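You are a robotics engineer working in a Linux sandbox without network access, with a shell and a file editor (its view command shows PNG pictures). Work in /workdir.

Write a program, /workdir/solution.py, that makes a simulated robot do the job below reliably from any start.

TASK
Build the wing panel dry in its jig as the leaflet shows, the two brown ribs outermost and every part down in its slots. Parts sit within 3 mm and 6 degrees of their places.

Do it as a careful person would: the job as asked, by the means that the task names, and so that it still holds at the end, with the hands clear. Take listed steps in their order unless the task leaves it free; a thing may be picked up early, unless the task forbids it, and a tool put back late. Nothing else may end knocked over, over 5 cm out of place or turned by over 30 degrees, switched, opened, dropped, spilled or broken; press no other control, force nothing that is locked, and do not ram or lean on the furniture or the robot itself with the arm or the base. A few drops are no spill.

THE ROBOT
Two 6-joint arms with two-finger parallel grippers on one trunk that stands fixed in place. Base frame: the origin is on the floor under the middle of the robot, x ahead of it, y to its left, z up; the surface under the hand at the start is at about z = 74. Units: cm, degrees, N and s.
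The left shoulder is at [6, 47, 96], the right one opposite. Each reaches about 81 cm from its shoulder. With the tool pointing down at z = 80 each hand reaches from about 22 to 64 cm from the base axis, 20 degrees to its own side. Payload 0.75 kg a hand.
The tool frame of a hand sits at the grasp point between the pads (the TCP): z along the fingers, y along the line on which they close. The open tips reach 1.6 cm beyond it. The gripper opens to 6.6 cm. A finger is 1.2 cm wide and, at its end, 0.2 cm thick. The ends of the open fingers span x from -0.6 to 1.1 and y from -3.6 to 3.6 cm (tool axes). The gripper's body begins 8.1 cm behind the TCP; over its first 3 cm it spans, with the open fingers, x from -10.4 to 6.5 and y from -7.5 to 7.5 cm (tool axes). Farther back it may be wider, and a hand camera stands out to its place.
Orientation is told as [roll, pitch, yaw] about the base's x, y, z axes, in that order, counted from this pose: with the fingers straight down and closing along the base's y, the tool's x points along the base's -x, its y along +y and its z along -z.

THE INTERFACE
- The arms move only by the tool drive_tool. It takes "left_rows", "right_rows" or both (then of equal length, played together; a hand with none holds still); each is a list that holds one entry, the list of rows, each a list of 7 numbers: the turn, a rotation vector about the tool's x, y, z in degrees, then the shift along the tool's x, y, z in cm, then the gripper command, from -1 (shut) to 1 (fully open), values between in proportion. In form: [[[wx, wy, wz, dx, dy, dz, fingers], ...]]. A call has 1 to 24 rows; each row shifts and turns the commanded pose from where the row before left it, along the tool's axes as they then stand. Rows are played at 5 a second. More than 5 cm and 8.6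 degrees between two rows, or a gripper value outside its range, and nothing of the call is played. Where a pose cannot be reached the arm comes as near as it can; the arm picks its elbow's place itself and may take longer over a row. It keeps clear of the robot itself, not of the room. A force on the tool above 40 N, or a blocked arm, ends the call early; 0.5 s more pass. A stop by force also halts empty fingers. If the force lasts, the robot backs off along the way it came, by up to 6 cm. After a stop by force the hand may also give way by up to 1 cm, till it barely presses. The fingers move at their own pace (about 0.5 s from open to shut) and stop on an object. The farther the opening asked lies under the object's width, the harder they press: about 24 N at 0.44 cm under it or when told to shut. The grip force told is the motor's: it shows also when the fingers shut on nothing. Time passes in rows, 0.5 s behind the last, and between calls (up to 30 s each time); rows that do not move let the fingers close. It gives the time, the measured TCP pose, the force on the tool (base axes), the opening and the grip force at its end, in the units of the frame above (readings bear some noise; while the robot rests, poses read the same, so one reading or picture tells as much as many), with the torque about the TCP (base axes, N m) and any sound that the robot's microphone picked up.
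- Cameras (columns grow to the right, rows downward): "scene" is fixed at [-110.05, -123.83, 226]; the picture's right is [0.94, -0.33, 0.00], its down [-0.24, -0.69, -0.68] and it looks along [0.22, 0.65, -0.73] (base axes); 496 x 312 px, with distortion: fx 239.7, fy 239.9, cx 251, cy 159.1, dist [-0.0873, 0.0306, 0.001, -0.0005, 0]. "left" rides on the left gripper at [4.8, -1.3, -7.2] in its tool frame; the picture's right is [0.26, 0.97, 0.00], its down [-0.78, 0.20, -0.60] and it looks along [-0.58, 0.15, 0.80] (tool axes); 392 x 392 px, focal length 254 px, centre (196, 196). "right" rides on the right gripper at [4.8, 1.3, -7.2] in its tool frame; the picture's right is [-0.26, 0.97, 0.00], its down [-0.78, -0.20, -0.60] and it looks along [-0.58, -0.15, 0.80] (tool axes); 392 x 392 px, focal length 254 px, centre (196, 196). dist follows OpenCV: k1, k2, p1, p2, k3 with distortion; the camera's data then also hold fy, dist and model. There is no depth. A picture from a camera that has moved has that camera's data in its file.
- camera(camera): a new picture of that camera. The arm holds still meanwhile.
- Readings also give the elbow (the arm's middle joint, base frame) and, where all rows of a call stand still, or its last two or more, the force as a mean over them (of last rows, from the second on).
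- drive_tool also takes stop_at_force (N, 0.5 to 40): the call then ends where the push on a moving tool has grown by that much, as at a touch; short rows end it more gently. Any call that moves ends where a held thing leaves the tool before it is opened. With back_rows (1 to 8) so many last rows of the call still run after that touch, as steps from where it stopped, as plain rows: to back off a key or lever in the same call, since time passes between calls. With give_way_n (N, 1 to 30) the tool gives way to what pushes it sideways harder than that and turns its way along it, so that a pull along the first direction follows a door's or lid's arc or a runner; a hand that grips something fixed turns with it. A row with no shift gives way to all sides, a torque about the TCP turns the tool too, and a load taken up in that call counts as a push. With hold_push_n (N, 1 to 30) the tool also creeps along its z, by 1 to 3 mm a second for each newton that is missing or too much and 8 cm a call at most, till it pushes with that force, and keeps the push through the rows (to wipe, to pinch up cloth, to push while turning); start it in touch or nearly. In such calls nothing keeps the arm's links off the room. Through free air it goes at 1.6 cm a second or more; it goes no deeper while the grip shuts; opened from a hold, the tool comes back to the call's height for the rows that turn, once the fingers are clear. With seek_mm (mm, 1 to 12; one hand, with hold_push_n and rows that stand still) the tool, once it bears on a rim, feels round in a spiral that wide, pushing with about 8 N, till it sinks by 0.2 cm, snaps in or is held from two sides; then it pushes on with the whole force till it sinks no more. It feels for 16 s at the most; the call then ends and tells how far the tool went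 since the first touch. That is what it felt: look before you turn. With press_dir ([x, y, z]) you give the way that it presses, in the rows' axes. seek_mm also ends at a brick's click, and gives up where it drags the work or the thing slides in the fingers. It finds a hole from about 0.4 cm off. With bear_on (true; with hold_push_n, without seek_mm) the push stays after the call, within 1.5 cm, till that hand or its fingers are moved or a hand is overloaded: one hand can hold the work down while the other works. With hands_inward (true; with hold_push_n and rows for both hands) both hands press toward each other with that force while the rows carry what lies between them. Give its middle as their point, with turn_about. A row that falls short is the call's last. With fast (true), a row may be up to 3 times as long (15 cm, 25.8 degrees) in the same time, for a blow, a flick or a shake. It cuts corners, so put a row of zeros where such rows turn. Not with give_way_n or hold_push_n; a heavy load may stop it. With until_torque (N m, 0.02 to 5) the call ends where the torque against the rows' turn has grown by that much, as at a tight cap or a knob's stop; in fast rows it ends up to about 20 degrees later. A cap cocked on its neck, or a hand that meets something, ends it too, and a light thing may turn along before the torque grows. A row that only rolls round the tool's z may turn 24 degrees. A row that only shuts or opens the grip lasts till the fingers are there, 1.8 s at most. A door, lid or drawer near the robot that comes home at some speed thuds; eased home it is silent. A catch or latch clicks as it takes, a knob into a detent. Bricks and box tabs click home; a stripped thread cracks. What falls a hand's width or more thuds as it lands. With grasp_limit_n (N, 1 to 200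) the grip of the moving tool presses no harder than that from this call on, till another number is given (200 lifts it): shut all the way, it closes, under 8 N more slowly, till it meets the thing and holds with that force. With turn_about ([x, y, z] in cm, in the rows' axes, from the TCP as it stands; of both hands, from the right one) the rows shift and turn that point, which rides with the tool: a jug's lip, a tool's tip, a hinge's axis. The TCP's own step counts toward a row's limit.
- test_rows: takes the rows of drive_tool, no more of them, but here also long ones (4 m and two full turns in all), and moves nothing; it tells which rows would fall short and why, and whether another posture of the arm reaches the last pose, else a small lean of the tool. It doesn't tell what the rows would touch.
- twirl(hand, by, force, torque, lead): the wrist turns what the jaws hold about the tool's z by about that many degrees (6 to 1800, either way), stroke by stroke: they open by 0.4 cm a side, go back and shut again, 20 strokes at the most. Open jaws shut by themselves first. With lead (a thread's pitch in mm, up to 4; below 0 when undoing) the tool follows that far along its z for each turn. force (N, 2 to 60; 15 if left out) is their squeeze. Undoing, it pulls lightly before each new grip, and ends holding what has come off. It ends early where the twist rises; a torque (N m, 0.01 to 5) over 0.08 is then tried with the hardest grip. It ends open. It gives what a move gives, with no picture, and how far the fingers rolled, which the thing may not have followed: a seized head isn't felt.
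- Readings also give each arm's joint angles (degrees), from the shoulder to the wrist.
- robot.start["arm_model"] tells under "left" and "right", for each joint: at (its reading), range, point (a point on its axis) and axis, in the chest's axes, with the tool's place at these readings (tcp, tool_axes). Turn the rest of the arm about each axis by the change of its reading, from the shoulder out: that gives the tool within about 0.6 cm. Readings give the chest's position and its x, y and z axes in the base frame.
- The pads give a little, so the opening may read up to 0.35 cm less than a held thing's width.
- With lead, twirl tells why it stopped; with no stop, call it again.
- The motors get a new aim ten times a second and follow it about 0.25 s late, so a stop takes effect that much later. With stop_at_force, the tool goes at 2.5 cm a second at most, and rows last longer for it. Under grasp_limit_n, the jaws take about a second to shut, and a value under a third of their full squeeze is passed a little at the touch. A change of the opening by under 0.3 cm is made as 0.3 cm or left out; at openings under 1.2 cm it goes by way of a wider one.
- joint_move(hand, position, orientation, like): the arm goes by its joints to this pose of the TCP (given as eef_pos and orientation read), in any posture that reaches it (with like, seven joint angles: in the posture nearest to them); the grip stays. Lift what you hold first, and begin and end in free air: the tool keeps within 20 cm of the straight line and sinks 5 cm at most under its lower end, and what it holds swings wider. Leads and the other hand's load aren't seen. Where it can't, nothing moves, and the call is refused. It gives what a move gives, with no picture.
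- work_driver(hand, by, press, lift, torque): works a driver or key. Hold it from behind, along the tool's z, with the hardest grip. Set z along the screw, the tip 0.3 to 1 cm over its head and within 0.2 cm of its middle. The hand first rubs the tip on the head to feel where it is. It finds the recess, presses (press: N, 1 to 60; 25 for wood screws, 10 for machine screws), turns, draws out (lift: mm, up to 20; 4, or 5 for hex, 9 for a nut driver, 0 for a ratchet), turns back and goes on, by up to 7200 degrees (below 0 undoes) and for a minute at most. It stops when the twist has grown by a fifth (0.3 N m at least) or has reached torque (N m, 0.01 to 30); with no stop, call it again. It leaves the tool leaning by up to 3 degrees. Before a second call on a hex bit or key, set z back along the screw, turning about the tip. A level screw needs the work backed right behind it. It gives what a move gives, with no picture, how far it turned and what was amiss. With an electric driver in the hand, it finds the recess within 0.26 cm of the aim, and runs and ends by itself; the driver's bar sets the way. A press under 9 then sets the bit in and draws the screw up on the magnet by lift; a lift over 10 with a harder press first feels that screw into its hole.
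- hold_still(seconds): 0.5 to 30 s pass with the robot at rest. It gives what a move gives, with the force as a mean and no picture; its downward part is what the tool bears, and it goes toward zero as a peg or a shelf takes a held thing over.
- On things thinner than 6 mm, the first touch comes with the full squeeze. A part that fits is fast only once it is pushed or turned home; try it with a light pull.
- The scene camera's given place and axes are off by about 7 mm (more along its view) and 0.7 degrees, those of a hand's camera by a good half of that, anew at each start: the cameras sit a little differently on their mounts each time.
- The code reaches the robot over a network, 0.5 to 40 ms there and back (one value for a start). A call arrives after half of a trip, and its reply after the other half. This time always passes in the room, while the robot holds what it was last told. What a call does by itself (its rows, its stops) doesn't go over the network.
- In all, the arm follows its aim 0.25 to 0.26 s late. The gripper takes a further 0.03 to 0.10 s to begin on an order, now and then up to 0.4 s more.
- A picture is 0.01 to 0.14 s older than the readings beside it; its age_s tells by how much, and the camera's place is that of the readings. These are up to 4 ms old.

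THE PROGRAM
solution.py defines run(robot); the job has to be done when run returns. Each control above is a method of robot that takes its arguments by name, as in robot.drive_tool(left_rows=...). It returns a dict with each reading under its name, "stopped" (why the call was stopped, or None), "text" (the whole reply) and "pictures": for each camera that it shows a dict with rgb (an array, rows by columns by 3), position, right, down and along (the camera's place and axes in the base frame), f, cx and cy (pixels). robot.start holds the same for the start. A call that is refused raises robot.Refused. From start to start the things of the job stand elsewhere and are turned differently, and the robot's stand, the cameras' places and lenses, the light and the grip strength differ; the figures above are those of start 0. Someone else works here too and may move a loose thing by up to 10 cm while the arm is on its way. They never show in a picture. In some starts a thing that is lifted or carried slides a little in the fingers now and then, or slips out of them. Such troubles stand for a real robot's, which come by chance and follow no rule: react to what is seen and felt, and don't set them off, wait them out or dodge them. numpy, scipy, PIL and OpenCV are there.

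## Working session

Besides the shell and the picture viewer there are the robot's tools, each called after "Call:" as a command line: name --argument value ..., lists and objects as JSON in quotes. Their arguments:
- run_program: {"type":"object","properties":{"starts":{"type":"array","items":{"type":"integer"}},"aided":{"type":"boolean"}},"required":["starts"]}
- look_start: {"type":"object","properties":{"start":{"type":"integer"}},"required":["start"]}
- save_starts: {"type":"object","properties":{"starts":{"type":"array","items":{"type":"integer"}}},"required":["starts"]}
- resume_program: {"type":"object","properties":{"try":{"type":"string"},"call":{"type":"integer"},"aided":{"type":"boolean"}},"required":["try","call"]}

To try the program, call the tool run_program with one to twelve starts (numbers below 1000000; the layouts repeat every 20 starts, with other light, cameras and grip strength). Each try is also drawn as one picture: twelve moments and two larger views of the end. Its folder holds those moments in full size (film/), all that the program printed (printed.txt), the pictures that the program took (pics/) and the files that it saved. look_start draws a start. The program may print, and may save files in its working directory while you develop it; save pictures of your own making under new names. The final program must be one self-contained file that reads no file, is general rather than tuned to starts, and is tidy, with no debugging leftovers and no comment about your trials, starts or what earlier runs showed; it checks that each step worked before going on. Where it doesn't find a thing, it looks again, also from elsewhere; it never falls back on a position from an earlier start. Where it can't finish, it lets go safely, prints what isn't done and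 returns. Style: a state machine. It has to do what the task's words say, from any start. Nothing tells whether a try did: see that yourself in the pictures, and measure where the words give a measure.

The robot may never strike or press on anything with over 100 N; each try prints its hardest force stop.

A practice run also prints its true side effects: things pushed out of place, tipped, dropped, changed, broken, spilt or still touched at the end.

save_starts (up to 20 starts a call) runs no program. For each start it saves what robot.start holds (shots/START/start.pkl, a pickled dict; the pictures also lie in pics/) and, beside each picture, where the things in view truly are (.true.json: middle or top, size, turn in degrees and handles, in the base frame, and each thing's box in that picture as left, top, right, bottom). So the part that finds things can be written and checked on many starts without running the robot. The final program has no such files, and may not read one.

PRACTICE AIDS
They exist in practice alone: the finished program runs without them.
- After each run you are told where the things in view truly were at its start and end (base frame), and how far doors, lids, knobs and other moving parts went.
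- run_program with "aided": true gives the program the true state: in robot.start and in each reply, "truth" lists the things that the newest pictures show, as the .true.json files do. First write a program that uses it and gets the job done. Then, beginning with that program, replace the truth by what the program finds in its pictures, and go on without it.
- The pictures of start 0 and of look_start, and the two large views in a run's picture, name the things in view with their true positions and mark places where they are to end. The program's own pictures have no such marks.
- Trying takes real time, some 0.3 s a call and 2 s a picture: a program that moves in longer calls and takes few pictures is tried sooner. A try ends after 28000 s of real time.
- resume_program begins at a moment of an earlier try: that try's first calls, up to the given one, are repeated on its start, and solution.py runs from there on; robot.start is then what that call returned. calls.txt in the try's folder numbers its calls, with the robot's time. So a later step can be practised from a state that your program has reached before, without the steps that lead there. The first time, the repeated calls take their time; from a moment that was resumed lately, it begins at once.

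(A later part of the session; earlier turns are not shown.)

```bash
cd /workdir; cat src/40_arms.py src/50_room.py
```

```text
# ---------------------------------------------------------------- arms

FULL_OPENING, TIP = 6.6, 1.6


class Interrupted(Exception):
    """A move did not run to its end."""


def frame_to_reading(tool):
    angles = Rotation.from_matrix((tool @ DOWN)[:3, :3]).as_euler("xyz", degrees=True)
    return tool[:3, 3].round(1).tolist(), angles.round(1).tolist()


def reading_to_frame(position, orientation):
    tool = shift(*position)
    tool[:3, :3] = Rotation.from_euler("xyz", orientation, degrees=True).as_matrix()
    return tool @ DOWN


def weight_torques(hand, joints):
    """What the arm's own weight asks of each joint, in units of its full stretch."""
    nearby = joints + 0.5 * np.r_[np.eye(6), -np.eye(6)]
    heights = apply(forward(hand, nearby), [[0, 0, -WRIST_TO_TCP], [-1, 0, -11]])[..., 2]
    energy = heights @ [1, 1.2] + 0.8 * UPPER_ARM * np.cos(np.radians(nearby[:, 1] + ELBOW_OFFSET))
    return np.degrees(energy[:6] - energy[6:]) / 100


class Arm:
    """Moves one arm by its joints, and leads each joint by what its load and friction take."""

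    SOFTNESS = np.array([0, 0.94, 0.92, 4.8, 2.0, 5.0])
    FRICTION = np.array([0.3, 0.12, 0.2, 0.15, 0.12, 0.3])
    LOAD_FRICTION = np.array([0, 0.48, 0.28, 0, 0, 0])
    STILL = np.array([0.03, 0.06, 0.06, 0.08, 0.08, 0.1])

    def __init__(self, robot, hand, calibration):
        self.robot, self.hand, self.calibration = robot, hand, calibration
        self.trim = np.zeros((2, 6))
        self.opening = FULL_OPENING
        self.read(robot.start)
        self.command, self.in_step = forward(hand, self.joints), False

    @property
    def tool(self):
        return self.calibration.tool(self.hand, self.joints)

    def solve(self, tools):
        return self.calibration.joints(self.hand, tools)

    def read(self, reply):
        self.joints = backward(self.hand, reading_to_frame(reply[self.hand + "_eef_pos"],
                                                           reply[self.hand + "_orientation"]))
        self.width = reply[self.hand + "_width"]

    def picture(self):
        rgb = self.robot.camera(camera=self.hand)["pictures"][self.hand]["rgb"]
        return Picture(rgb, self.hand, self.joints, self.width, self.calibration)

    def call(self, control, **arguments):
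        """Runs a move. Where it ends early, the robot's commanded pose is no longer known."""
        try:
            reply = control(**arguments)
        except self.robot.Refused as refusal:
            raise Interrupted(str(refusal)) from refusal
        self.read(reply)
        if reply["stopped"] or "out of reach" in reply["text"]:
            self.command, self.in_step = forward(self.hand, self.joints), False
            raise Interrupted(reply["stopped"] or "a pose was out of reach")

    def jump(self, joints):
        """Lets the robot find its own way through free air, which also fixes its commanded pose."""
        position, orientation = frame_to_reading(forward(self.hand, joints))
        self.call(self.robot.joint_move, hand=self.hand, position=position, orientation=orientation,
                  like=np.insert(joints, 2, 0).tolist())
        self.command, self.in_step = reading_to_frame(position, orientation), True

    def send(self, commands):
        """Plays joint commands, one a row. Rows are rounded as the robot takes them."""
        grip = float(np.clip(2 * self.opening / FULL_OPENING - 1, -1, 1))
        for first in range(0, len(commands), 24):
            command, rows = self.command, []
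            for tool in forward(self.hand, commands[first:first + 24]):
                step = twist_between(command, tool).round(2)
                command = command @ from_twist(step)
                rows.append([*np.roll(step, 3).tolist(), grip])
            self.call(self.robot.drive_tool, **{self.hand + "_rows": [rows]})
            self.command = command

    def lead(self, joints):
        """How far each command must lie from its joint to turn it backward, and forward."""
        load = weight_torques(self.hand, joints)
        friction = self.FRICTION + self.LOAD_FRICTION * np.abs(load)
        return self.SOFTNESS * load + [-friction, friction] + self.trim

    def glide(self, goals, touching=False):
        """Goes through these joint angles, one a row. Free moves teach it the friction."""
        commands, at, way = [], self.joints, np.zeros(6)
        for goal in goals:
            moving = np.abs(goal - at) > self.STILL
            way, at = np.where(moving, np.sign(goal - at), way), np.where(moving, goal, at)
            back, forth = self.lead(goal)
            commands.append(np.where(way, goal, at) + (back + forth + way * (forth - back)) / 2)
        self.send(commands)
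        if not touching:
            lesson = 0.25 * np.clip(goals[-1] - self.joints, -0.4, 0.4)
            self.trim = np.clip(0.97 * self.trim + lesson * [way < 0, way > 0], -0.6, 0.6)

    def follow(self, path, pace=2.6, touching=False):
        """Follows a dense joint path at up to pace cm a row, starting and ending gently."""
        frames = forward(self.hand, path)
        steps = twist_between(frames[:-1], frames[1:])
        effort = np.max([norm(steps[:, :3]), norm(steps[:, 3:]) / 2.3,
                         np.abs(np.diff(path, axis=0)).max(1) / 3], 0)
        length = np.r_[0, np.cumsum(effort + 1e-6)]
        rows = int(length[-1] / pace) + 2
        speed = np.minimum(np.minimum(np.arange(rows), np.arange(rows)[::-1]) * 0.35 + 0.3, 1)
        marks = np.cumsum(speed) * length[-1] / speed.sum()
        if speed.sum() * pace < length[-1]:
            speed = np.insert(speed, rows // 2, [1, 1])
            marks = np.cumsum(speed) * length[-1] / speed.sum()
        self.glide(np.stack([np.interp(marks, length, angles) for angles in path.T], 1), touching)

    def line(self, *tools, pace=1.2, touching=False):
        """Moves the tool in straight lines through these frames."""
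        frames = [self.tool[None]]
        for tool in tools:
            start = frames[-1][-1]
            frames.append(start @ from_twist(np.linspace(0, 1, 13)[1:, None] * twist_between(start, tool)))
        path = self.solve(np.concatenate(frames))
        if (joint_room(path) < -9).any():
            raise Interrupted("a straight move leaves the arm's reach")
        self.follow(path, pace, touching)

    def miss(self, tool, points):
        """How far points that ride with the tool lie from where they would be at that frame."""
        return apply(self.tool, points) - apply(tool, points)

    def settle(self, tool, points, tolerance, tries=5):
        """Corrects the tool until the points lie within the tolerance of their places, seen from
        above. The shoulder, which sticks the most, stays as it is if the height allows."""
        for _ in range(tries):
            if norm(self.miss(tool, points) * [1, 1, 0.25]).max() <= tolerance:
                break
            goals = self.solve(shift(z=np.linspace(-0.15, 0.25, 17)) @ tool)
            self.glide([goals[np.abs(goals[:, 1] - self.joints[1]).argmin()]])

    def slack(self):
        """The command at which no joint pushes either way."""
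        return self.joints + self.lead(self.joints).mean(0)

    def grip(self, opening):
        slack = self.slack()
        self.send([slack])
        self.opening = opening
        self.send([slack] * 2)


# ---------------------------------------------------------------- free room

class Relief:
    """The height of everything on the table, for keeping clear of it."""

    CELL, CORNER, CELLS = 0.2, np.array([0.0, -100.0]), (500, 950)
    ROBOT_FRONT, ROBOT_TOP = 19.0, 96.0

    def __init__(self, items, leaflet, clutter):
        self.exact = np.full(self.CELLS, TABLE_Z, np.float32)
        tops = []
        for shape, pose in items:
            vertices = apply(pose, shape.vertices)
            tops += [vertices[shape.faces[k]] for k in np.flatnonzero(shape.normals @ pose[2, :3] > 0.1)]
        for corners in sorted(tops, key=lambda corners: corners[:, 2].max()):
            cells = (corners[:, 1::-1] - self.CORNER[::-1]) / self.CELL
            cv2.fillPoly(self.exact, [np.round(cells * 16).astype(np.int32)],
                         float(corners[:, 2].max()), 8, 4)
        x, y = self.centres()
        local = inverse(leaflet)
        behind, across = (local[k, 0] * x + local[k, 1] * y + local[k, 3] for k in (0, 1))
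        slope = SHAPES["leaflet"].high[2] / SHAPES["leaflet"].high[0]
        board = np.minimum(behind * slope, SHAPES["leaflet"].high[2]) * (np.abs(across) < 30)
        self.exact = np.maximum(self.exact, TABLE_Z + board).astype(np.float32)
        self.exact[(x < self.ROBOT_FRONT) & (np.abs(y) < 58)] = self.ROBOT_TOP
        self.near, self.wide = self.grown(0.2), self.grown(0.8)
        self.roomy = np.maximum(self.grown(1.6), TABLE_Z + clutter)

    @classmethod
    def centres(cls):
        return (cls.CORNER[0] + cls.CELL * np.arange(cls.CELLS[0])[:, None],
                cls.CORNER[1] + cls.CELL * np.arange(cls.CELLS[1]))

    def grown(self, radius):
        size = 2 * round(radius / self.CELL) + 1
        return cv2.dilate(self.exact, cv2.getStructuringElement(cv2.MORPH_ELLIPSE, (size, size)))

    def under(self, heights, points):
        cells = np.round((points[..., :2] - self.CORNER) / self.CELL).astype(int)
        return heights[np.clip(cells[..., 0], 0, self.CELLS[0] - 1),
                       np.clip(cells[..., 1], 0, self.CELLS[1] - 1)]

    def gap(self, heights, frames, points):
        points = apply(frames, points)
        return (points[..., 2] - self.under(heights, points)).min(-1)

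    def grasp_gaps(self, tools, openings):
        """The room under a hand at work: as it is, and were its fingers a little off."""
        fingers = both_fingers(FINGER_POINTS, openings)
        body = self.gap(self.wide, tools, BODY_POINTS) - 0.5
        return np.minimum(body, [self.gap(heights, tools, fingers) for heights in (self.exact, self.near)])

    def travel_gap(self, tools, points):
        return self.gap(self.roomy, tools, points)


def hand_points(opening):
    return np.r_[both_fingers(FINGER_POINTS[::4], opening), BODY_POINTS]


def arm_points(arm, joints):
    """Points on the hand and along the forearm."""
    tool = arm.calibration.tool(arm.hand, joints)
    elbow = apply(shoulder(arm.hand) @ turn("z", -SIDE[arm.hand] * joints[0])
                  @ turn("y", joints[1] + ELBOW_OFFSET), [0, 0, UPPER_ARM])
    return np.r_[apply(tool, hand_points(arm.opening)),
                 np.linspace(apply(tool, [0, 0, -WRIST_TO_TCP]), elbow, 10)]


def distance_to(obstacle, tools, points):
    """The least distance from points that ride with each tool frame to the obstacle's points."""
    return cKDTree(obstacle).query(apply(tools, points), distance_upper_bound=20)[0].min(-1)


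def detours(arm, start, goal, share):
    """Tool frames along ever wider ways between two sets of joint angles. The wrist rises and
    draws in on the way; with a dwell it does so before it sets out."""
    usual = [(0, 0, 0), (3, 0, 0), (3, 4, 0), (7, 2, 0), (7, 9, 0), (5, 0, 0.1), (13, 5, 0), (13, 14, 0)]
    for lift, pull, dwell in [*usual, *RANDOM.uniform((2, -7, 0), (24, 22, 0.3), (60, 3))]:
        progress = np.clip((share - dwell) / (1 - 2 * dwell), 0, 1)
        direct = arm.calibration.tool(arm.hand, start + progress[:, None] * (goal - start))
        wrists = apply(direct, [0, 0, -WRIST_TO_TCP])
        inward = (shoulder(arm.hand)[:3, 3] - wrists) * [1, 1, 0]
        wrists += np.sin(np.pi * share)[:, None] ** 0.6 * (pull * inward / norm(inward)[:, None]
                                                           + [0, 0, lift])
        swing = heading(direct[-1]) - heading(direct[0])
        rest = twist_between(direct[0], turn("z", -swing) @ direct[-1]) * [0, 0, 0, 1, 1, 1]
        level = [turn("z", progress * angle) @ direct[0] @ from_twist(progress[:, None] * rest)
                 for angle in (swing - 360 * np.sign(swing), swing)]
        for tools in (*level, direct):
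            tools[:, :3, 3] = wrists
            yield tools @ shift(z=WRIST_TO_TCP)


def route(arm, start, goal, relief, points, obstacle):
    """A dense joint path that keeps the points, which ride with the tool, clear of everything."""
    share, ends = np.linspace(0, 1, 61), arm.calibration.tool(arm.hand, np.array([start, goal]))
    room = min(0, joint_room(start), joint_room(goal)) - 2
    gaps = relief.travel_gap(ends, points) - 0.1
    needed = np.minimum(np.minimum(gaps[0] + 8 * share, gaps[1] + 8 * (1 - share)), 1.5)
    apart = min(5, distance_to(obstacle, ends, points).min() - 0.5)
    for tools in detours(arm, start, goal, share):
        path = arm.solve(tools)
        if (joint_room(path).min() > room and np.abs(np.diff(path, axis=0)).max() < 15
                and (relief.travel_gap(tools, points) > needed).all()
                and distance_to(obstacle, tools, points).min() > apart):
            return path
    return None


def viewpoints(arm, points, distances, relief, obstacle, count=4000):
    """Random joint angles that aim the hand's camera at the points, and how well each shows
    each point: not at all, or the better the nearer and steeper."""
    uniform = RANDOM.uniform
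    mount = arm.calibration.mount(arm.hand)
    tools = (turn("z", uniform(-180, 180, count)) @ turn("y", 55 * uniform(0, 1, count) ** 0.6)
             @ turn("z", uniform(-180, 180, count)) @ DOWN)
    ray = np.c_[uniform(-0.2, 0.2, count), uniform(-0.5, 0.1, count), np.ones(count)]
    aim = apply(mount, ray * (uniform(*distances, count) / norm(ray))[:, None])
    share = uniform(0, 1, (count, 1)) ** 0.5
    targets = share * RANDOM.choice(points, count) + (1 - share) * points.mean(0)
    tools[:, :3, 3] = targets - np.einsum("nij,nj->ni", tools[:, :3, :3], aim)
    joints = arm.solve(tools)
    usable = (joint_room(joints) > 4) & (np.abs(joints[:, 3]) < 80)
    usable[usable] = relief.travel_gap(tools[usable], hand_points(FULL_OPENING)) > 1.5
    usable[usable] = distance_to(obstacle, tools[usable], hand_points(FULL_OPENING)) > 7
    cameras = tools[usable] @ mount
    seen = apply(inverse(cameras), points)
    pixels = np.round(project(seen)).astype(int)
    x, y = np.moveaxis(np.clip(pixels, 0, SIZE - 1), -1, 0)
    shown = (np.abs(pixels - MIDDLE) < MIDDLE - 10).all(-1) & ~finger_mask(mount, FULL_OPENING, 8)[y, x]
    rays = (cameras[:, None, :3, 3] - points) / norm(seen)[..., None]
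    sight = points[:, None] + rays[:, :, None] * np.arange(2.5, 20, 3)[:, None]
    shown &= cKDTree(obstacle).query(sight, distance_upper_bound=2)[0].min(-1) > 1.9
    steepness = (cameras[:, 2, 3:] - points[:, 2]) / norm(seen)
    return joints[usable], (shown * np.minimum(1, steepness / 0.75) ** 2
                            * np.minimum(1, np.mean(distances) / norm(seen)) ** 2)
```

```bash
cd /workdir; cat src/60_bench.py
```

```text
# ---------------------------------------------------------------- the bench

KIT = {"spar holder": 1, "rib holder": 1, "strip holder": 1, "trailing edge": 1, "leading edge": 1,
       "main spar": 1, "rear spar": 1, "carbon tube": 1, "stringer": 1, "foam rib": 5,
       "end rib": 2, "servo mount": 2}
SLOTS = {"spar holder": [(("main spar", "rear spar"), shift(2, 0, 0.58)),
                         (("rear spar", "main spar"), shift(-2, 0, 0.58))],
         "rib holder": [(("foam rib", "end rib"), shift(0, 3.5 * k, 0.58)) for k in range(-3, 4)],
         "strip holder": [(("carbon tube",), shift(8.2, 0, 1.4)), (("stringer",), shift(4.2, 0, 1.4)),
                          (("leading edge",), shift(-0.55, 0, 1.4)),
                          (("trailing edge",), shift(-6.8, 0, 1.4))]}
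HALF_TURN = turn("z", 180)
UPRIGHT = [np.eye(4)]
SURE, LIKELY = 0.3, 0.24


class Thing:
    def __init__(self, kind, pose):
        self.kind, self.shape, self.pose = kind, SHAPES[kind], pose
        self.length = norm(self.shape.high - self.shape.low)
        self.seat, self.examined, self.presses = None, False, 0

    @property
    def middle(self):
        return apply(self.pose, self.shape.centre)


def filled(holder):
    """A holder as one shape with the parts that it is made for."""
    shape = Shape().include(SHAPES[holder], np.eye(4))
    for kinds, slot in SLOTS[holder]:
        if kinds[0] != "trailing edge":
            shape.include(SHAPES[kinds[0]], slot)
    return shape.finish()


def showing(backdrops, shape, pose, count=3):
    """The backdrops that show the most of a shape."""
    points = apply(pose, shape.outline(2.0))

    def worth(backdrop):
        seen = apply(inverse(backdrop.camera), points)
        x, y = np.round(project(seen)).astype(int).T
        inside = (x >= 0) & (x < SIZE) & (y >= 0) & (y < SIZE)
        return (~backdrop.hidden[y[inside], x[inside]] / norm(seen[inside])).sum()

    return [b for b in sorted(backdrops, key=worth, reverse=True)[:count] if worth(b) > 0]


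def strength(result):
    return (result.score - 0.2) * result.count ** 0.5


def is_match(result, score=LIKELY):
    return result.score > score and result.count > 30


def best_fit(shape, guesses, doubt, backdrops, radius):
    results = [fit(shape, guess, doubt, showing(backdrops, shape, guess), radius) for guess in guesses]
    return max(results, key=strength, default=Fit(None, 0, 0, None))


def tumbled(kind, tilted):
    """The ways in which a part may lie after a fall: rolled about its length, and maybe tilted."""
    shape = SHAPES[kind]
    size = shape.high - shape.low
    along, across = "xy" if size[0] > size[1] else "yx"
    last_roll = {"carbon tube": 0, "stringer": 90, "main spar": 180, "rear spar": 180}.get(kind, 330)
    turns = [turn(across, np.degrees(rise / size.max())) @ turn(along, roll) @ shift(*-shape.centre)
             for rise in ((0, -2.8, 2.8) if tilted else (0,)) for roll in range(0, last_roll + 1, 30)]
    return [shift(z=-apply(turned, shape.vertices)[:, 2].min()) @ turned for turned in turns]


def about_middle(shape, frames):
    return shift(*shape.centre) @ frames @ shift(*-shape.centre)


def most_upright(kind, pose):
    """Of the poses in which a part looks the same, the one that is nearest to upright."""
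    rolls = {"carbon tube": np.arange(360), "stringer": [0, 180]}.get(kind, [0])
    poses = pose @ about_middle(SHAPES[kind], turn("y", rolls))
    return poses[poses[:, 2, 2].argmax()]


class Bench:
    """What is known of the things on the table."""

    LEAFLET_X = 11.0

    def __init__(self, calibration):
        self.calibration, self.things, self.fallen = calibration, [], set()
        self.bare, self.clutter = np.zeros(Relief.CELLS, np.float32), 3.5

    def area(self):
        """The part of the table, around the jig, where the kit may be."""
        x, y = self.calibration.jig()[:2, 3]
        return np.array([(24, y - 54), (x + 18, y + 52)])

    def items(self, *left_out):
        items = [(SHAPES["jig"], self.calibration.jig())] if self.calibration.sightings else []
        return items + [(thing.shape, thing.pose) for thing in self.things if thing not in left_out]

    def relief(self, *left_out):
        jig = self.calibration.jig() if self.calibration.sightings else shift(50, -8, TABLE_Z)
        return Relief(self.items(*left_out), jig @ shift(self.LEAFLET_X), self.clutter)

    def backdrops(self, pictures, *left_out):
        items = [TABLE] + self.items(*left_out)
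        return [Drawing(picture, items + picture.intruders) for picture in pictures]

    def on_jig(self, points):
        local = apply(inverse(self.calibration.jig()), points)
        return (np.abs(local[..., :2]) < SHAPES["jig"].high[:2]).all(-1)

    def missing(self, kind):
        return KIT[kind] - sum(thing.kind == kind for thing in self.things)

    def free_slots(self, part):
        """The poses, either way round, that a part would have in its empty places in the holders."""
        poses = [holder.pose @ slot for holder in self.things
                 for kinds, slot in SLOTS.get(holder.kind, ()) if part.kind == kinds[0]]
        poses = [pose for pose in poses if all(norm(thing.middle - apply(pose, part.shape.centre)) > 2.5
                                               for thing in self.things
                                               if thing is not part and thing.kind not in SLOTS)]
        return np.reshape([(pose, pose @ HALF_TURN) for pose in poses], (-1, 4, 4))

    def find_jig(self, picture):
        """Searches one picture for the jig, with a camera that is still off by some degrees."""
        shape, backdrops, doubt = SHAPES["jig"], self.backdrops([picture]), spread(1.5, 1.5, 1, 3, 3, 3)
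        guesses = search(shape, UPRIGHT, backdrops, [0], ((38, -40), (68, 30)), 16, 36)
        best = best_fit(shape, [g for g in guesses if abs(heading(g)) < 45][:6], doubt, backdrops, 30)
        if best.count:
            best = best_fit(shape, best.pose @ shift(y=np.arange(-10, 11, 5)), doubt, backdrops, 20)
        if best.score < SURE or best.count < 200:
            return False
        self.calibration.guess_jig(best.pose)
        self.calibration.learn(picture.hand, picture.joints, inverse(picture.camera) @ best.pose,
                               best.covariance)
        return True

    def learn_from(self, picture):
        """Improves the calibration by the jig in a picture; tells whether that showed it."""
        calibration = self.calibration
        backdrops = [Drawing(picture, [TABLE] + self.items()[1:] + picture.intruders)]
        doubt = calibration.doubt(picture.hand, picture.joints)
        radius = 40 if calibration.count(picture.hand) < 3 else 16
        best = Fit(None, 0, 0, None)
        for widening in (1, 2, 4)[:3 if radius == 40 else 1]:
            best = max(best, fit(SHAPES["jig"], calibration.jig(), doubt * widening + spread(*[0.2] * 6),
                                 backdrops, radius), key=strength)
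            if best.score > 0.5:
                break
        if best.score < SURE or best.count < 150:
            return False
        best = fit(SHAPES["jig"], best.pose, spread(2, 2, 2, 5, 5, 5), backdrops)
        calibration.learn(picture.hand, picture.joints, inverse(picture.camera) @ best.pose,
                          best.covariance)
        return True

    def review(self, pictures, area):
        """Checks the loose things against new pictures, and searches the area for missing ones."""
        for thing in [thing for thing in self.things if thing.seat is None]:
            result = best_fit(thing.shape, [thing.pose], spread(0.2, 0.2, 0.1, 0.5, 0.5, 0.5),
                              self.backdrops(pictures, thing), 0)
            if result.count > 60 and result.score < LIKELY:
                self.things.remove(thing)
        for kind in KIT:
            find = self.find_holder if kind in SLOTS else self.find_part
            while self.missing(kind) and find(kind, pictures, area):
                pass
        self.map_bare_table(pictures)

    def add(self, kind, result):
        """Takes a match as a new thing, if it is a sure one and no other thing is in its place."""
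        thing = Thing(kind, result.pose)
        if not is_match(result, SURE) or any(norm(other.middle - thing.middle) < 1.0 for other in self.things
                                             if (other.kind in SLOTS) == (kind in SLOTS)):
            return None
        thing.examined = thing.length < 20 and kind not in self.fallen
        self.things.append(thing)
        return thing

    def find_holder(self, kind, pictures, area):
        backdrops, doubt = self.backdrops(pictures), spread(0.4, 0.6, 0.05, 0.1, 0.1, 2)
        for shape in (filled(kind), SHAPES[kind]):
            guesses = search(shape, UPRIGHT, backdrops, [0], area, 4)
            result = best_fit(shape, guesses, doubt, backdrops, 12)
            if result.score < 0.7 * SURE:
                continue
            pitch = 5 if kind == "spar holder" else 3.5
            result = best_fit(shape, result.pose @ shift(y=[-pitch, 0, pitch]), doubt, backdrops, 8)
            holder = Thing(kind, result.pose)
            self.things.append(holder)
            parts = self.find_in_slots(holder, pictures)
            self.things.remove(holder)
            result = best_fit(holder.shape, [holder.pose], doubt / 9, self.backdrops(pictures), 0)
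            if self.add(kind, result._replace(score=result.score + 0.05 * len(parts))):
                return True
        return False

    def find_in_slots(self, holder, pictures):
        """Finds out which part, if any, stands in each place where a holder is meant to have one."""
        slots = [(kinds, Thing(kinds[0], holder.pose @ slot)) for kinds, slot in SLOTS[holder.kind]]
        slots = [(kinds, stand_in) for kinds, stand_in in slots
                 if all(norm(thing.middle - stand_in.middle) > 1 for thing in self.things
                        if thing is not holder)]
        self.things += [stand_in for _, stand_in in slots]
        doubt, parts = spread(0.1, 0.1, 0.05, 0.3, 0.3, 0.3), []
        for kinds, stand_in in slots:
            self.things.remove(stand_in)
            backdrops = showing(self.backdrops(pictures), stand_in.shape, stand_in.pose)
            guesses = [stand_in.pose, stand_in.pose @ HALF_TURN]
            results = {kind: best_fit(SHAPES[kind], guesses, doubt, backdrops, 0) for kind in kinds}
            kind = max(kinds, key=lambda kind: strength(results[kind]))
            if results[kind].count and sum(part.kind == kind for part in parts) < KIT[kind]:
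                parts += filter(None, [self.add(kind, results[kind])])
        return parts

    def match_standing(self, kind, backdrops, area, hints):
        shape = SHAPES[kind]
        doubt = spread(0.4, 0.8, 0.4, 2, 8, 60 / norm(shape.high - shape.low))
        guesses = search(shape, UPRIGHT, backdrops, [0, 0.6, 1.4], area, 6, 6.0)
        result = best_fit(shape, [*hints, *guesses], doubt, backdrops, 12)
        if not result.count:
            return result
        unrolled = result.pose @ turn("y", np.degrees(np.arcsin(result.pose[2, 0])))
        results = [best_fit(shape, [guess], doubt, backdrops, 12)
                   for guess in (unrolled, unrolled @ HALF_TURN)]
        return max([result, *results],
                   key=lambda result: strength(result) * result.pose[2, 2] ** 4 if result.count else 0)

    def match_fallen(self, kind, backdrops, area):
        """In a small area the part may also lie on top of other things."""
        shape, small = SHAPES[kind], np.ptp(area, axis=0).max() < 45
        size = shape.high - shape.low
        doubt = carried(spread(0.5, 0.5, 0.5, *np.where(size == size.max(), 12, 80 / size.max())),
                        adjoint(shift(*shape.centre)))
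        heights = np.arange(0, 5.0 if small else 1.5, 0.7)
        results = [best_fit(shape, [guess], doubt, backdrops, 14)
                   for guess in search(shape, tumbled(kind, small), backdrops, heights, area, 24, 6.0)]
        flips = about_middle(shape, from_twist(180 * np.eye(6)[[3, 4, 5]]))
        guesses = [guess for result in sorted(results, key=strength)[-3:] if result.count
                   for guess in (result.pose, *result.pose @ flips)]
        return best_fit(shape, guesses, doubt / 2, backdrops, 10)

    def match(self, kind, backdrops, area, hints=()):
        """The best match of a part within an area, whichever way round it is."""
        result = self.match_standing(kind, backdrops, area, hints)
        if kind in self.fallen:
            fallen = self.match_fallen(kind, backdrops, area)
            if strength(fallen) > 1.1 * strength(result):
                result = fallen
        return result._replace(pose=most_upright(kind, result.pose)) if result.count else result

    def find_part(self, kind, pictures, area):
        result = self.match(kind, self.backdrops(pictures), area)
        return result.count and self.add(kind, result)

    def map_bare_table(self, pictures):
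        """Marks where the pictures show nothing but the table top."""
        x, y = Relief.centres()
        points = np.stack(np.broadcast_arrays(x, y, TABLE_Z), -1)
        votes = np.zeros(Relief.CELLS, np.float32)
        for backdrop in self.backdrops(pictures):
            pixels, free = in_sight(backdrop, points)
            vote = np.float32(0.5 - true_tones(backdrop)[1]) * ~backdrop.hidden * (backdrop.face == 1)
            votes += free * sample(vote, pixels)
        self.bare = np.where(votes == 0, self.bare, votes)
```

```bash
cd /workdir; cat src/70_plan.py
```

```text
# ---------------------------------------------------------------- planning

def seats(x, ys, z=0.0):
    return [shift(x, y, RAIL_Z + z) for y in ys]


# The leaflet's steps: which part goes where in the jig, and its way in, as
# points (toward the tail, above the seat) at which the hand is brought to rest.
Step = namedtuple("Step", "kind seats way_in")
STEPS = [Step("main spar", seats(MAIN_X, [0]), [(0, 1.8), (0, 0.9)]),
         Step("rear spar", seats(REAR_X, [0]), [(0, 1.8), (0, 0.9)]),
         Step("end rib", seats(-0.97, STATIONS[[0, -1]]), [(0, 3.15), (0, 1.7), (0, 0.7)]),
         Step("foam rib", seats(-0.97, STATIONS[1:-1]), [(0, 3.15), (0, 1.7), (0, 0.7)]),
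         Step("servo mount", seats(-0.25, [-7.5, 7.5]), [(0.15, 3.3), (0.12, 2.45), (-0.15, 2.2), (-0.12, 1.3)]),
         Step("carbon tube", seats(-6.09, [0], 1.66), [(0, 1.35)]),
         Step("stringer", seats(1.47, [0], 1.57), [(0, 1.1)]),
         Step("leading edge", seats(-8.6, [0]), [(-0.15, 2.6), (-0.08, 1.45), (0, 0.7)]),
         Step("trailing edge", seats(7.63, [0]), [(0.12, 1.55), (0.03, 0.95)])]
REVERSIBLE = ("main spar", "rear spar", "carbon tube", "stringer")
BAYS = STATIONS[:-1] + 2.5
FINGERTIP = shift(0.36, 0, TIP)
PICK_PLAY, PUT_PLAY, HOVER, STANDOFF = 1.1, 0.2, 4.0, 8.0

# A grasp's frame is that of the tool in the part's axes.
Grasps = namedtuple("Grasps", "frames widths costs")
Grip = namedtuple("Grip", "arm frame width")


def pinches(across, width, spots, cost=0.0):
    """Grasps that close along the y of the frame across, with the fingertips at (x, z) spots."""
    along, height, lean, flip = np.array([(*spot, lean, flip) for spot in spots
                                          for lean in (0, -12, 12, -24, 24, -33, 33, -42, 42)
                                          for flip in (0, 180)]).T
    frames = (across @ shift(along, 0, height + 0.4 * np.abs(np.sin(np.radians(lean))))
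              @ turn("y", lean) @ turn("z", flip) @ DOWN @ inverse(FINGERTIP))
    return Grasps(frames, np.full(len(lean), width), cost + (lean / 40) ** 2 + (along / 9) ** 2)


def strip_pinches(width, height, base=np.eye(4), cost=0.0):
    return pinches(base @ turn("z", 90), width,
                   [(y + aside, height) for y in BAYS for aside in (0, -1.2, 1.2)], cost)


def rolled_pinches(kind, *rolls):
    """Grasps across a strip that lies rolled about its length."""
    for roll in rolls:
        corners = apply(turn("y", roll), SHAPES[kind].vertices)
        low, high = corners.min(0), corners.max(0)
        yield strip_pinches(high[0] - low[0], 0.05,
                            turn("y", -roll) @ shift((low[0] + high[0]) / 2, 0, low[2]), 1.0)


def grasps_of(kind, families):
    """Joins families of grasps; those cost more that bring the part right before the lens."""
    frames, widths, costs = map(np.concatenate, zip(*families))
    lenses = apply(frames, (CAMERA_MOUNT["left"] + CAMERA_MOUNT["right"])[:3, 3] / 2)
    distances = cKDTree(SHAPES[kind].outline(0.5)).query(lenses)[0]
    return Grasps(frames, widths, costs + np.maximum(5 - distances, 0))


RIB_PINCHES = [pinches(np.eye(4), 0.6, [(1.35, 1.0), (-1.9, 1.0)]),
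               pinches(np.eye(4), 0.6, [(1.35, 1.6), (-1.9, 1.7)], 0.5),
               *(pinches(shift(z=1.47) @ turn("x", side), 2.94, [(-3.95, -0.25), (-1.3, -0.25)], 1.0)
                 for side in (90, -90))]
GRASPS = {kind: grasps_of(kind, families) for kind, families in {
    "main spar": [strip_pinches(0.5, 1.3), *rolled_pinches("main spar", 90, -90, 180)],
    "rear spar": [strip_pinches(0.5, 0.55), *rolled_pinches("rear spar", 90, -90, 180)],
    "end rib": RIB_PINCHES,
    "foam rib": RIB_PINCHES,
    "servo mount": [pinches(np.eye(4), 1.2, [(-1.0, 1.1)]),
                    pinches(np.eye(4), 1.2, [(-1.0, 1.6), (-0.5, 1.6)], 0.5),
                    pinches(shift(-1.0) @ turn("z", 90), 2.34, [(0, 1.3)], 0.5),
                    *(pinches(shift(z=0.125) @ turn("x", side), 0.25, [(2.3, 0.8)], 1.0)
                      for side in (90, -90))],
    "carbon tube": [strip_pinches(1.0, 0.15)],
    "stringer": [strip_pinches(0.6, 0.05), *rolled_pinches("stringer", 90, -90)],
    "leading edge": [strip_pinches(1.8, 0.45), *rolled_pinches("leading edge", 90, -142)],
    "trailing edge": [strip_pinches(3.8, 0.0), *rolled_pinches("trailing edge", 165),
                      *(strip_pinches(3.8, -0.1, shift(1.9) @ turn("y", -roll) @ shift(-1.85), roll / 8)
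                        for roll in (8, 15))],
}.items()}
# Points on top of each part at which it may be pressed down.
RIB_CRESTS = [(-3.8, 0, 2.97), (-1.2, 0, 2.94), (1.0, 0, 2.66), (3.9, 0, 2.03)]
CRESTS = {"end rib": RIB_CRESTS, "foam rib": RIB_CRESTS, "servo mount": [(-1.0, 0, 2.9)],
          **{kind: [(x, y, z) for y in BAYS] for kind, x, z in (
              ("main spar", 0, 2.9), ("rear spar", 0, 1.8), ("carbon tube", 0, 1.0), ("stringer", 0, 0.8),
              ("leading edge", 0.5, 2.09), ("trailing edge", -0.8, 0.98))}}


def effort(arm, tools, openings, relief):
    """How hard it is to work with the hand at these frames; infinite where it cannot."""
    cost = np.full(tools.shape[:-2], np.inf)
    joints = arm.solve(tools)
    usable = joint_room(joints) > 0
    joints, tools = joints[usable], tools[usable]
    openings = np.broadcast_to(openings, cost.shape)[usable]
    above = arm.solve(shift(z=HOVER) @ tools)
    room = np.minimum(joint_room(joints), joint_room(above))
    gap, margin = np.concatenate([relief.grasp_gaps(tools[k:k + 2000], openings[k:k + 2000])
                                  for k in range(0, len(tools) + 1, 2000)], 1)
    cost[usable] = np.where((room > 0) & (gap > -0.1) & (np.abs(above - joints).max(1) < 35),
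                            2 * np.exp(-np.abs(room) / 6) + (joints[:, 3] / 90) ** 2
                            + np.clip(0.3 - margin, 0, 1) * 2, np.inf)
    return cost


def pressing(thing, place, arms, relief):
    """How best to set the shut fingertips on a part that lies a little off its place:
    the arm, its tool frame, and the way that the fingertips then have to go."""
    crests = np.array(CRESTS[thing.kind])
    spots, homes = apply(thing.pose, crests), apply(place, crests)
    k, yaw, tilt = (values.ravel() for values in np.meshgrid(
        np.arange(len(spots)), np.arange(0, 360, 15), np.arange(-40, 41, 8)))
    tools = shift(*spots[k].T) @ turn("z", yaw) @ turn("x", tilt) @ DOWN @ inverse(FINGERTIP)
    lengthwise = tools[:, :3, 0] @ thing.pose[:3, np.argmax(thing.shape.high - thing.shape.low)]
    costs = (np.array([effort(arm, tools, 0.0, relief) for arm in arms]) + (tilt / 30) ** 2 + lengthwise ** 2
             + (norm(spots - thing.middle)[k] / 9) ** 2 - 3 * (spots - homes)[k, 2])
    hand, best = np.unravel_index(costs.argmin(), costs.shape)
    if not np.isfinite(costs[hand, best]):
        return None
    return arms[hand], tools[best], (homes - spots)[k[best]]


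def resting_places(thing, relief, bare):
    """Poses between the two arms in which a part would stand on a flat, free surface."""
    x, y, yaw = np.meshgrid(np.arange(26, 50, 1.0), np.arange(-30, 31, 2.0), np.arange(0, 360, 15))
    poses = shift(x.ravel(), y.ravel()) @ turn("z", yaw.ravel())
    low, high = thing.shape.low[:2] - 0.5, thing.shape.high[:2] + 0.5
    x, y = np.meshgrid(*(np.linspace(a, b, int(b - a) + 2) for a, b in zip(low, high)))
    footprint = apply(poses, np.c_[x.ravel(), y.ravel(), np.zeros(x.size)])
    heights = relief.under(relief.wide, footprint).max(1)
    under = relief.under(relief.exact, footprint)
    firm = np.where(heights > TABLE_Z + 0.01, (under > heights[:, None] - 0.01).all(1),
                    (relief.under(bare, footprint) > 0).all(1))
    poses[:, 2, 3] = heights
    poses = poses[firm & (heights < TABLE_Z + PLATE_Z + 0.01)]
    return poses[RANDOM.permutation(len(poses))[:500]]


def seatings(kind):
    """The poses, in the axes of its seat, in which a part may be let go, and what each costs.
    A trailing edge may have its thin side raised, which lets the hand reach farther."""
    if kind != "trailing edge":
        return [(np.eye(4), 0.0)] + [(HALF_TURN, 0.0)] * (kind in REVERSIBLE)
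    corner = SHAPES[kind].low[0]
    return [(shift(corner + roll / 47, 0, height) @ turn("y", -roll) @ shift(-corner), roll / 3 + 4 * height)
            for roll in (0, 7, 14, 21, 28) for height in (0, 0.45)]


def hand_gaps(grip, grasps):
    """For each grasp, how much room is to spare between the hand that comes to take a part
    and the hand that holds it and then draws back."""
    backing = shift(z=[0, -3])
    fingers = apply(grip.frame @ backing, both_fingers(FINGER_POINTS, grip.width + 0.5)).reshape(-1, 3)
    body = apply(grip.frame @ backing, BODY_POINTS).reshape(-1, 3)
    tools = grasps.frames @ backing[:, None]
    coming = both_fingers(FINGER_POINTS[::2], grasps.widths + PICK_PLAY)
    return np.min([distance_to(fingers, tools, coming) - 0.5, distance_to(body, tools, coming) - 2,
                   distance_to(np.r_[fingers, body], tools, BODY_POINTS) - 2], (0, 1))


def meeting_pose(thing, grips, relief, count=20000):
    """A pose of a part in the air between the arms at which both can have these grips on it."""
    poses = shift(*RANDOM.uniform((28, -14, 82), (48, 14, 98), (count, 3)).T)
    poses[:, :3, :3] = Rotation.from_quat(RANDOM.standard_normal((count, 4))).as_matrix()
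    poses = poses @ shift(*-thing.shape.centre)
    cost, apart = 0.15 * (apply(poses, thing.shape.centre)[:, 2] - TABLE_Z), 0
    for arm, frame, _ in grips:
        joints = arm.solve(poses @ frame @ shift(z=[[0], [-STANDOFF]]))
        room = joint_room(joints).min(0)
        cost += np.where(room > 6, 3 * np.exp(-np.abs(room) / 12) + (joints[0, :, 3] / 70) ** 2, np.inf)
        apart += SIDE[arm.hand] * apply(poses @ frame, [0, 0, -WRIST_TO_TCP])[:, 1]
    cost[apart < 16] = np.inf
    points = np.concatenate([thing.shape.outline(1.5),
                             *(apply(grip.frame, hand_points(FULL_OPENING)) for grip in grips)])
    for k in np.argsort(cost)[:300]:
        if np.isfinite(cost[k]) and relief.travel_gap(poses[k], points) > 2:
            return poses[k]
    return None


class Plan:
    """The cheapest way of a part to one of the free seats, if need be by way of a resting place
    or of the other hand."""

    REGRASP, HANDOVER, EASY, DEAD_END = 5.0, 14.0, 7.0, 1000.0

    def __init__(self, thing, free_seats, arms, bench, variety):
        self.thing, self.arms, self.bench, self.relief = thing, arms, bench, bench.relief(thing)
        self.grasps = GRASPS[thing.kind]
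        self.costs = self.grasps.costs + RANDOM.uniform(0, variety, len(self.grasps.costs))
        self.seats, self.targets, self.ahead = [], np.zeros((0, 4, 4)), np.zeros(0)
        for seat in free_seats:
            for pose, cost in seatings(thing.kind):
                self.offer([bench.calibration.jig() @ seat @ pose], [cost], seat)
        self.holding = (self.efforts(self.targets, PUT_PLAY) + self.ahead[:, None]).min(1)
        sunk = max(0, TABLE_Z - apply(thing.pose, thing.shape.vertices)[:, 2].min())
        picking = self.efforts(shift(z=[sunk]) @ thing.pose, PICK_PLAY)[:, 0]
        self.offer(shift(z=[sunk + 0.6]) @ thing.pose, [2 * self.DEAD_END], None)
        if (picking + self.holding).min() > self.EASY:
            self.offer_resting_places()
        total = picking + np.minimum(self.holding, [[self.handing_over(arm)] for arm in arms])
        hand, k = np.unravel_index(total.argmin(), total.shape)
        self.cost, self.grip = total[hand, k], Grip(arms[hand], self.grasps.frames[k], self.grasps.widths[k])

    def efforts(self, poses, play):
        """The cost of each arm, pose and grasp, for poses that are about equally upright."""
        cost = np.full((len(self.arms), len(poses), len(self.costs)), np.inf)
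        downward = (self.grasps.frames[:, :3, 2] @ poses[:, 2, :3].T < -0.45).any(1)
        cost[..., downward] = [effort(arm, poses[:, None] @ self.grasps.frames[downward],
                                      self.grasps.widths[downward] + play, self.relief) for arm in self.arms]
        return cost + self.costs / 2

    def offer(self, targets, ahead, seat):
        self.targets, self.ahead = np.r_[self.targets, targets], np.r_[self.ahead, ahead]
        self.seats += [seat] * len(targets)

    def offer_resting_places(self):
        places = np.concatenate([resting_places(self.thing, self.relief, self.bench.bare),
                                 self.bench.free_slots(self.thing)])
        resting = self.efforts(places, PICK_PLAY)
        for _ in range(2):
            ahead = (resting + self.holding[:, None]).min((0, 2), initial=np.inf) + self.REGRASP
            self.holding = np.minimum(self.holding, (resting + ahead[:, None]).min(1, initial=np.inf))
        self.offer(places, np.minimum(ahead, self.DEAD_END), None)

    def handing_over(self, giver):
        return self.HANDOVER + self.holding[1 - self.arms.index(giver)].min()

    def destination(self, grip, seating):
        """Where best to put the part, held like this: its pose, and its seat if it is one.
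        There is no pose if it had better go into the other hand."""
        for afresh in (False, True):
            if afresh:
                self.offer_resting_places()
            total = effort(grip.arm, self.targets @ grip.frame, grip.width + PUT_PLAY, self.relief) + self.ahead
            total[[seat is not None and not seating for seat in self.seats]] = np.inf
            k = total.argmin()
            if total[k] < self.DEAD_END:
                break
        if seating and total[k] > self.handing_over(grip.arm):
            return None, None
        if not np.isfinite(total[k]):
            raise Interrupted("there is no place to put the part")
        return self.targets[k], self.seats[k]

    def meeting(self, grip):
        """A pose in the air at which the other hand can take the part over, and its grip."""
        hand = 1 - self.arms.index(grip.arm)
        useful = np.isfinite(self.holding[hand])
        grasps = Grasps(*(column[useful] for column in self.grasps))
        gaps = hand_gaps(grip, grasps)
        costs = (self.holding[hand] + self.costs / 2)[useful] + 4 * np.maximum(1 - gaps, 0)
        for k in np.argsort(np.where(gaps > 0, costs, np.inf))[:min(12, (gaps > 0).sum())]:
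            taking = Grip(self.arms[hand], grasps.frames[k], grasps.widths[k])
            pose = meeting_pose(self.thing, (grip, taking), self.relief)
            if pose is not None:
                return pose, taking
        raise Interrupted("the hands cannot meet on the part")
```

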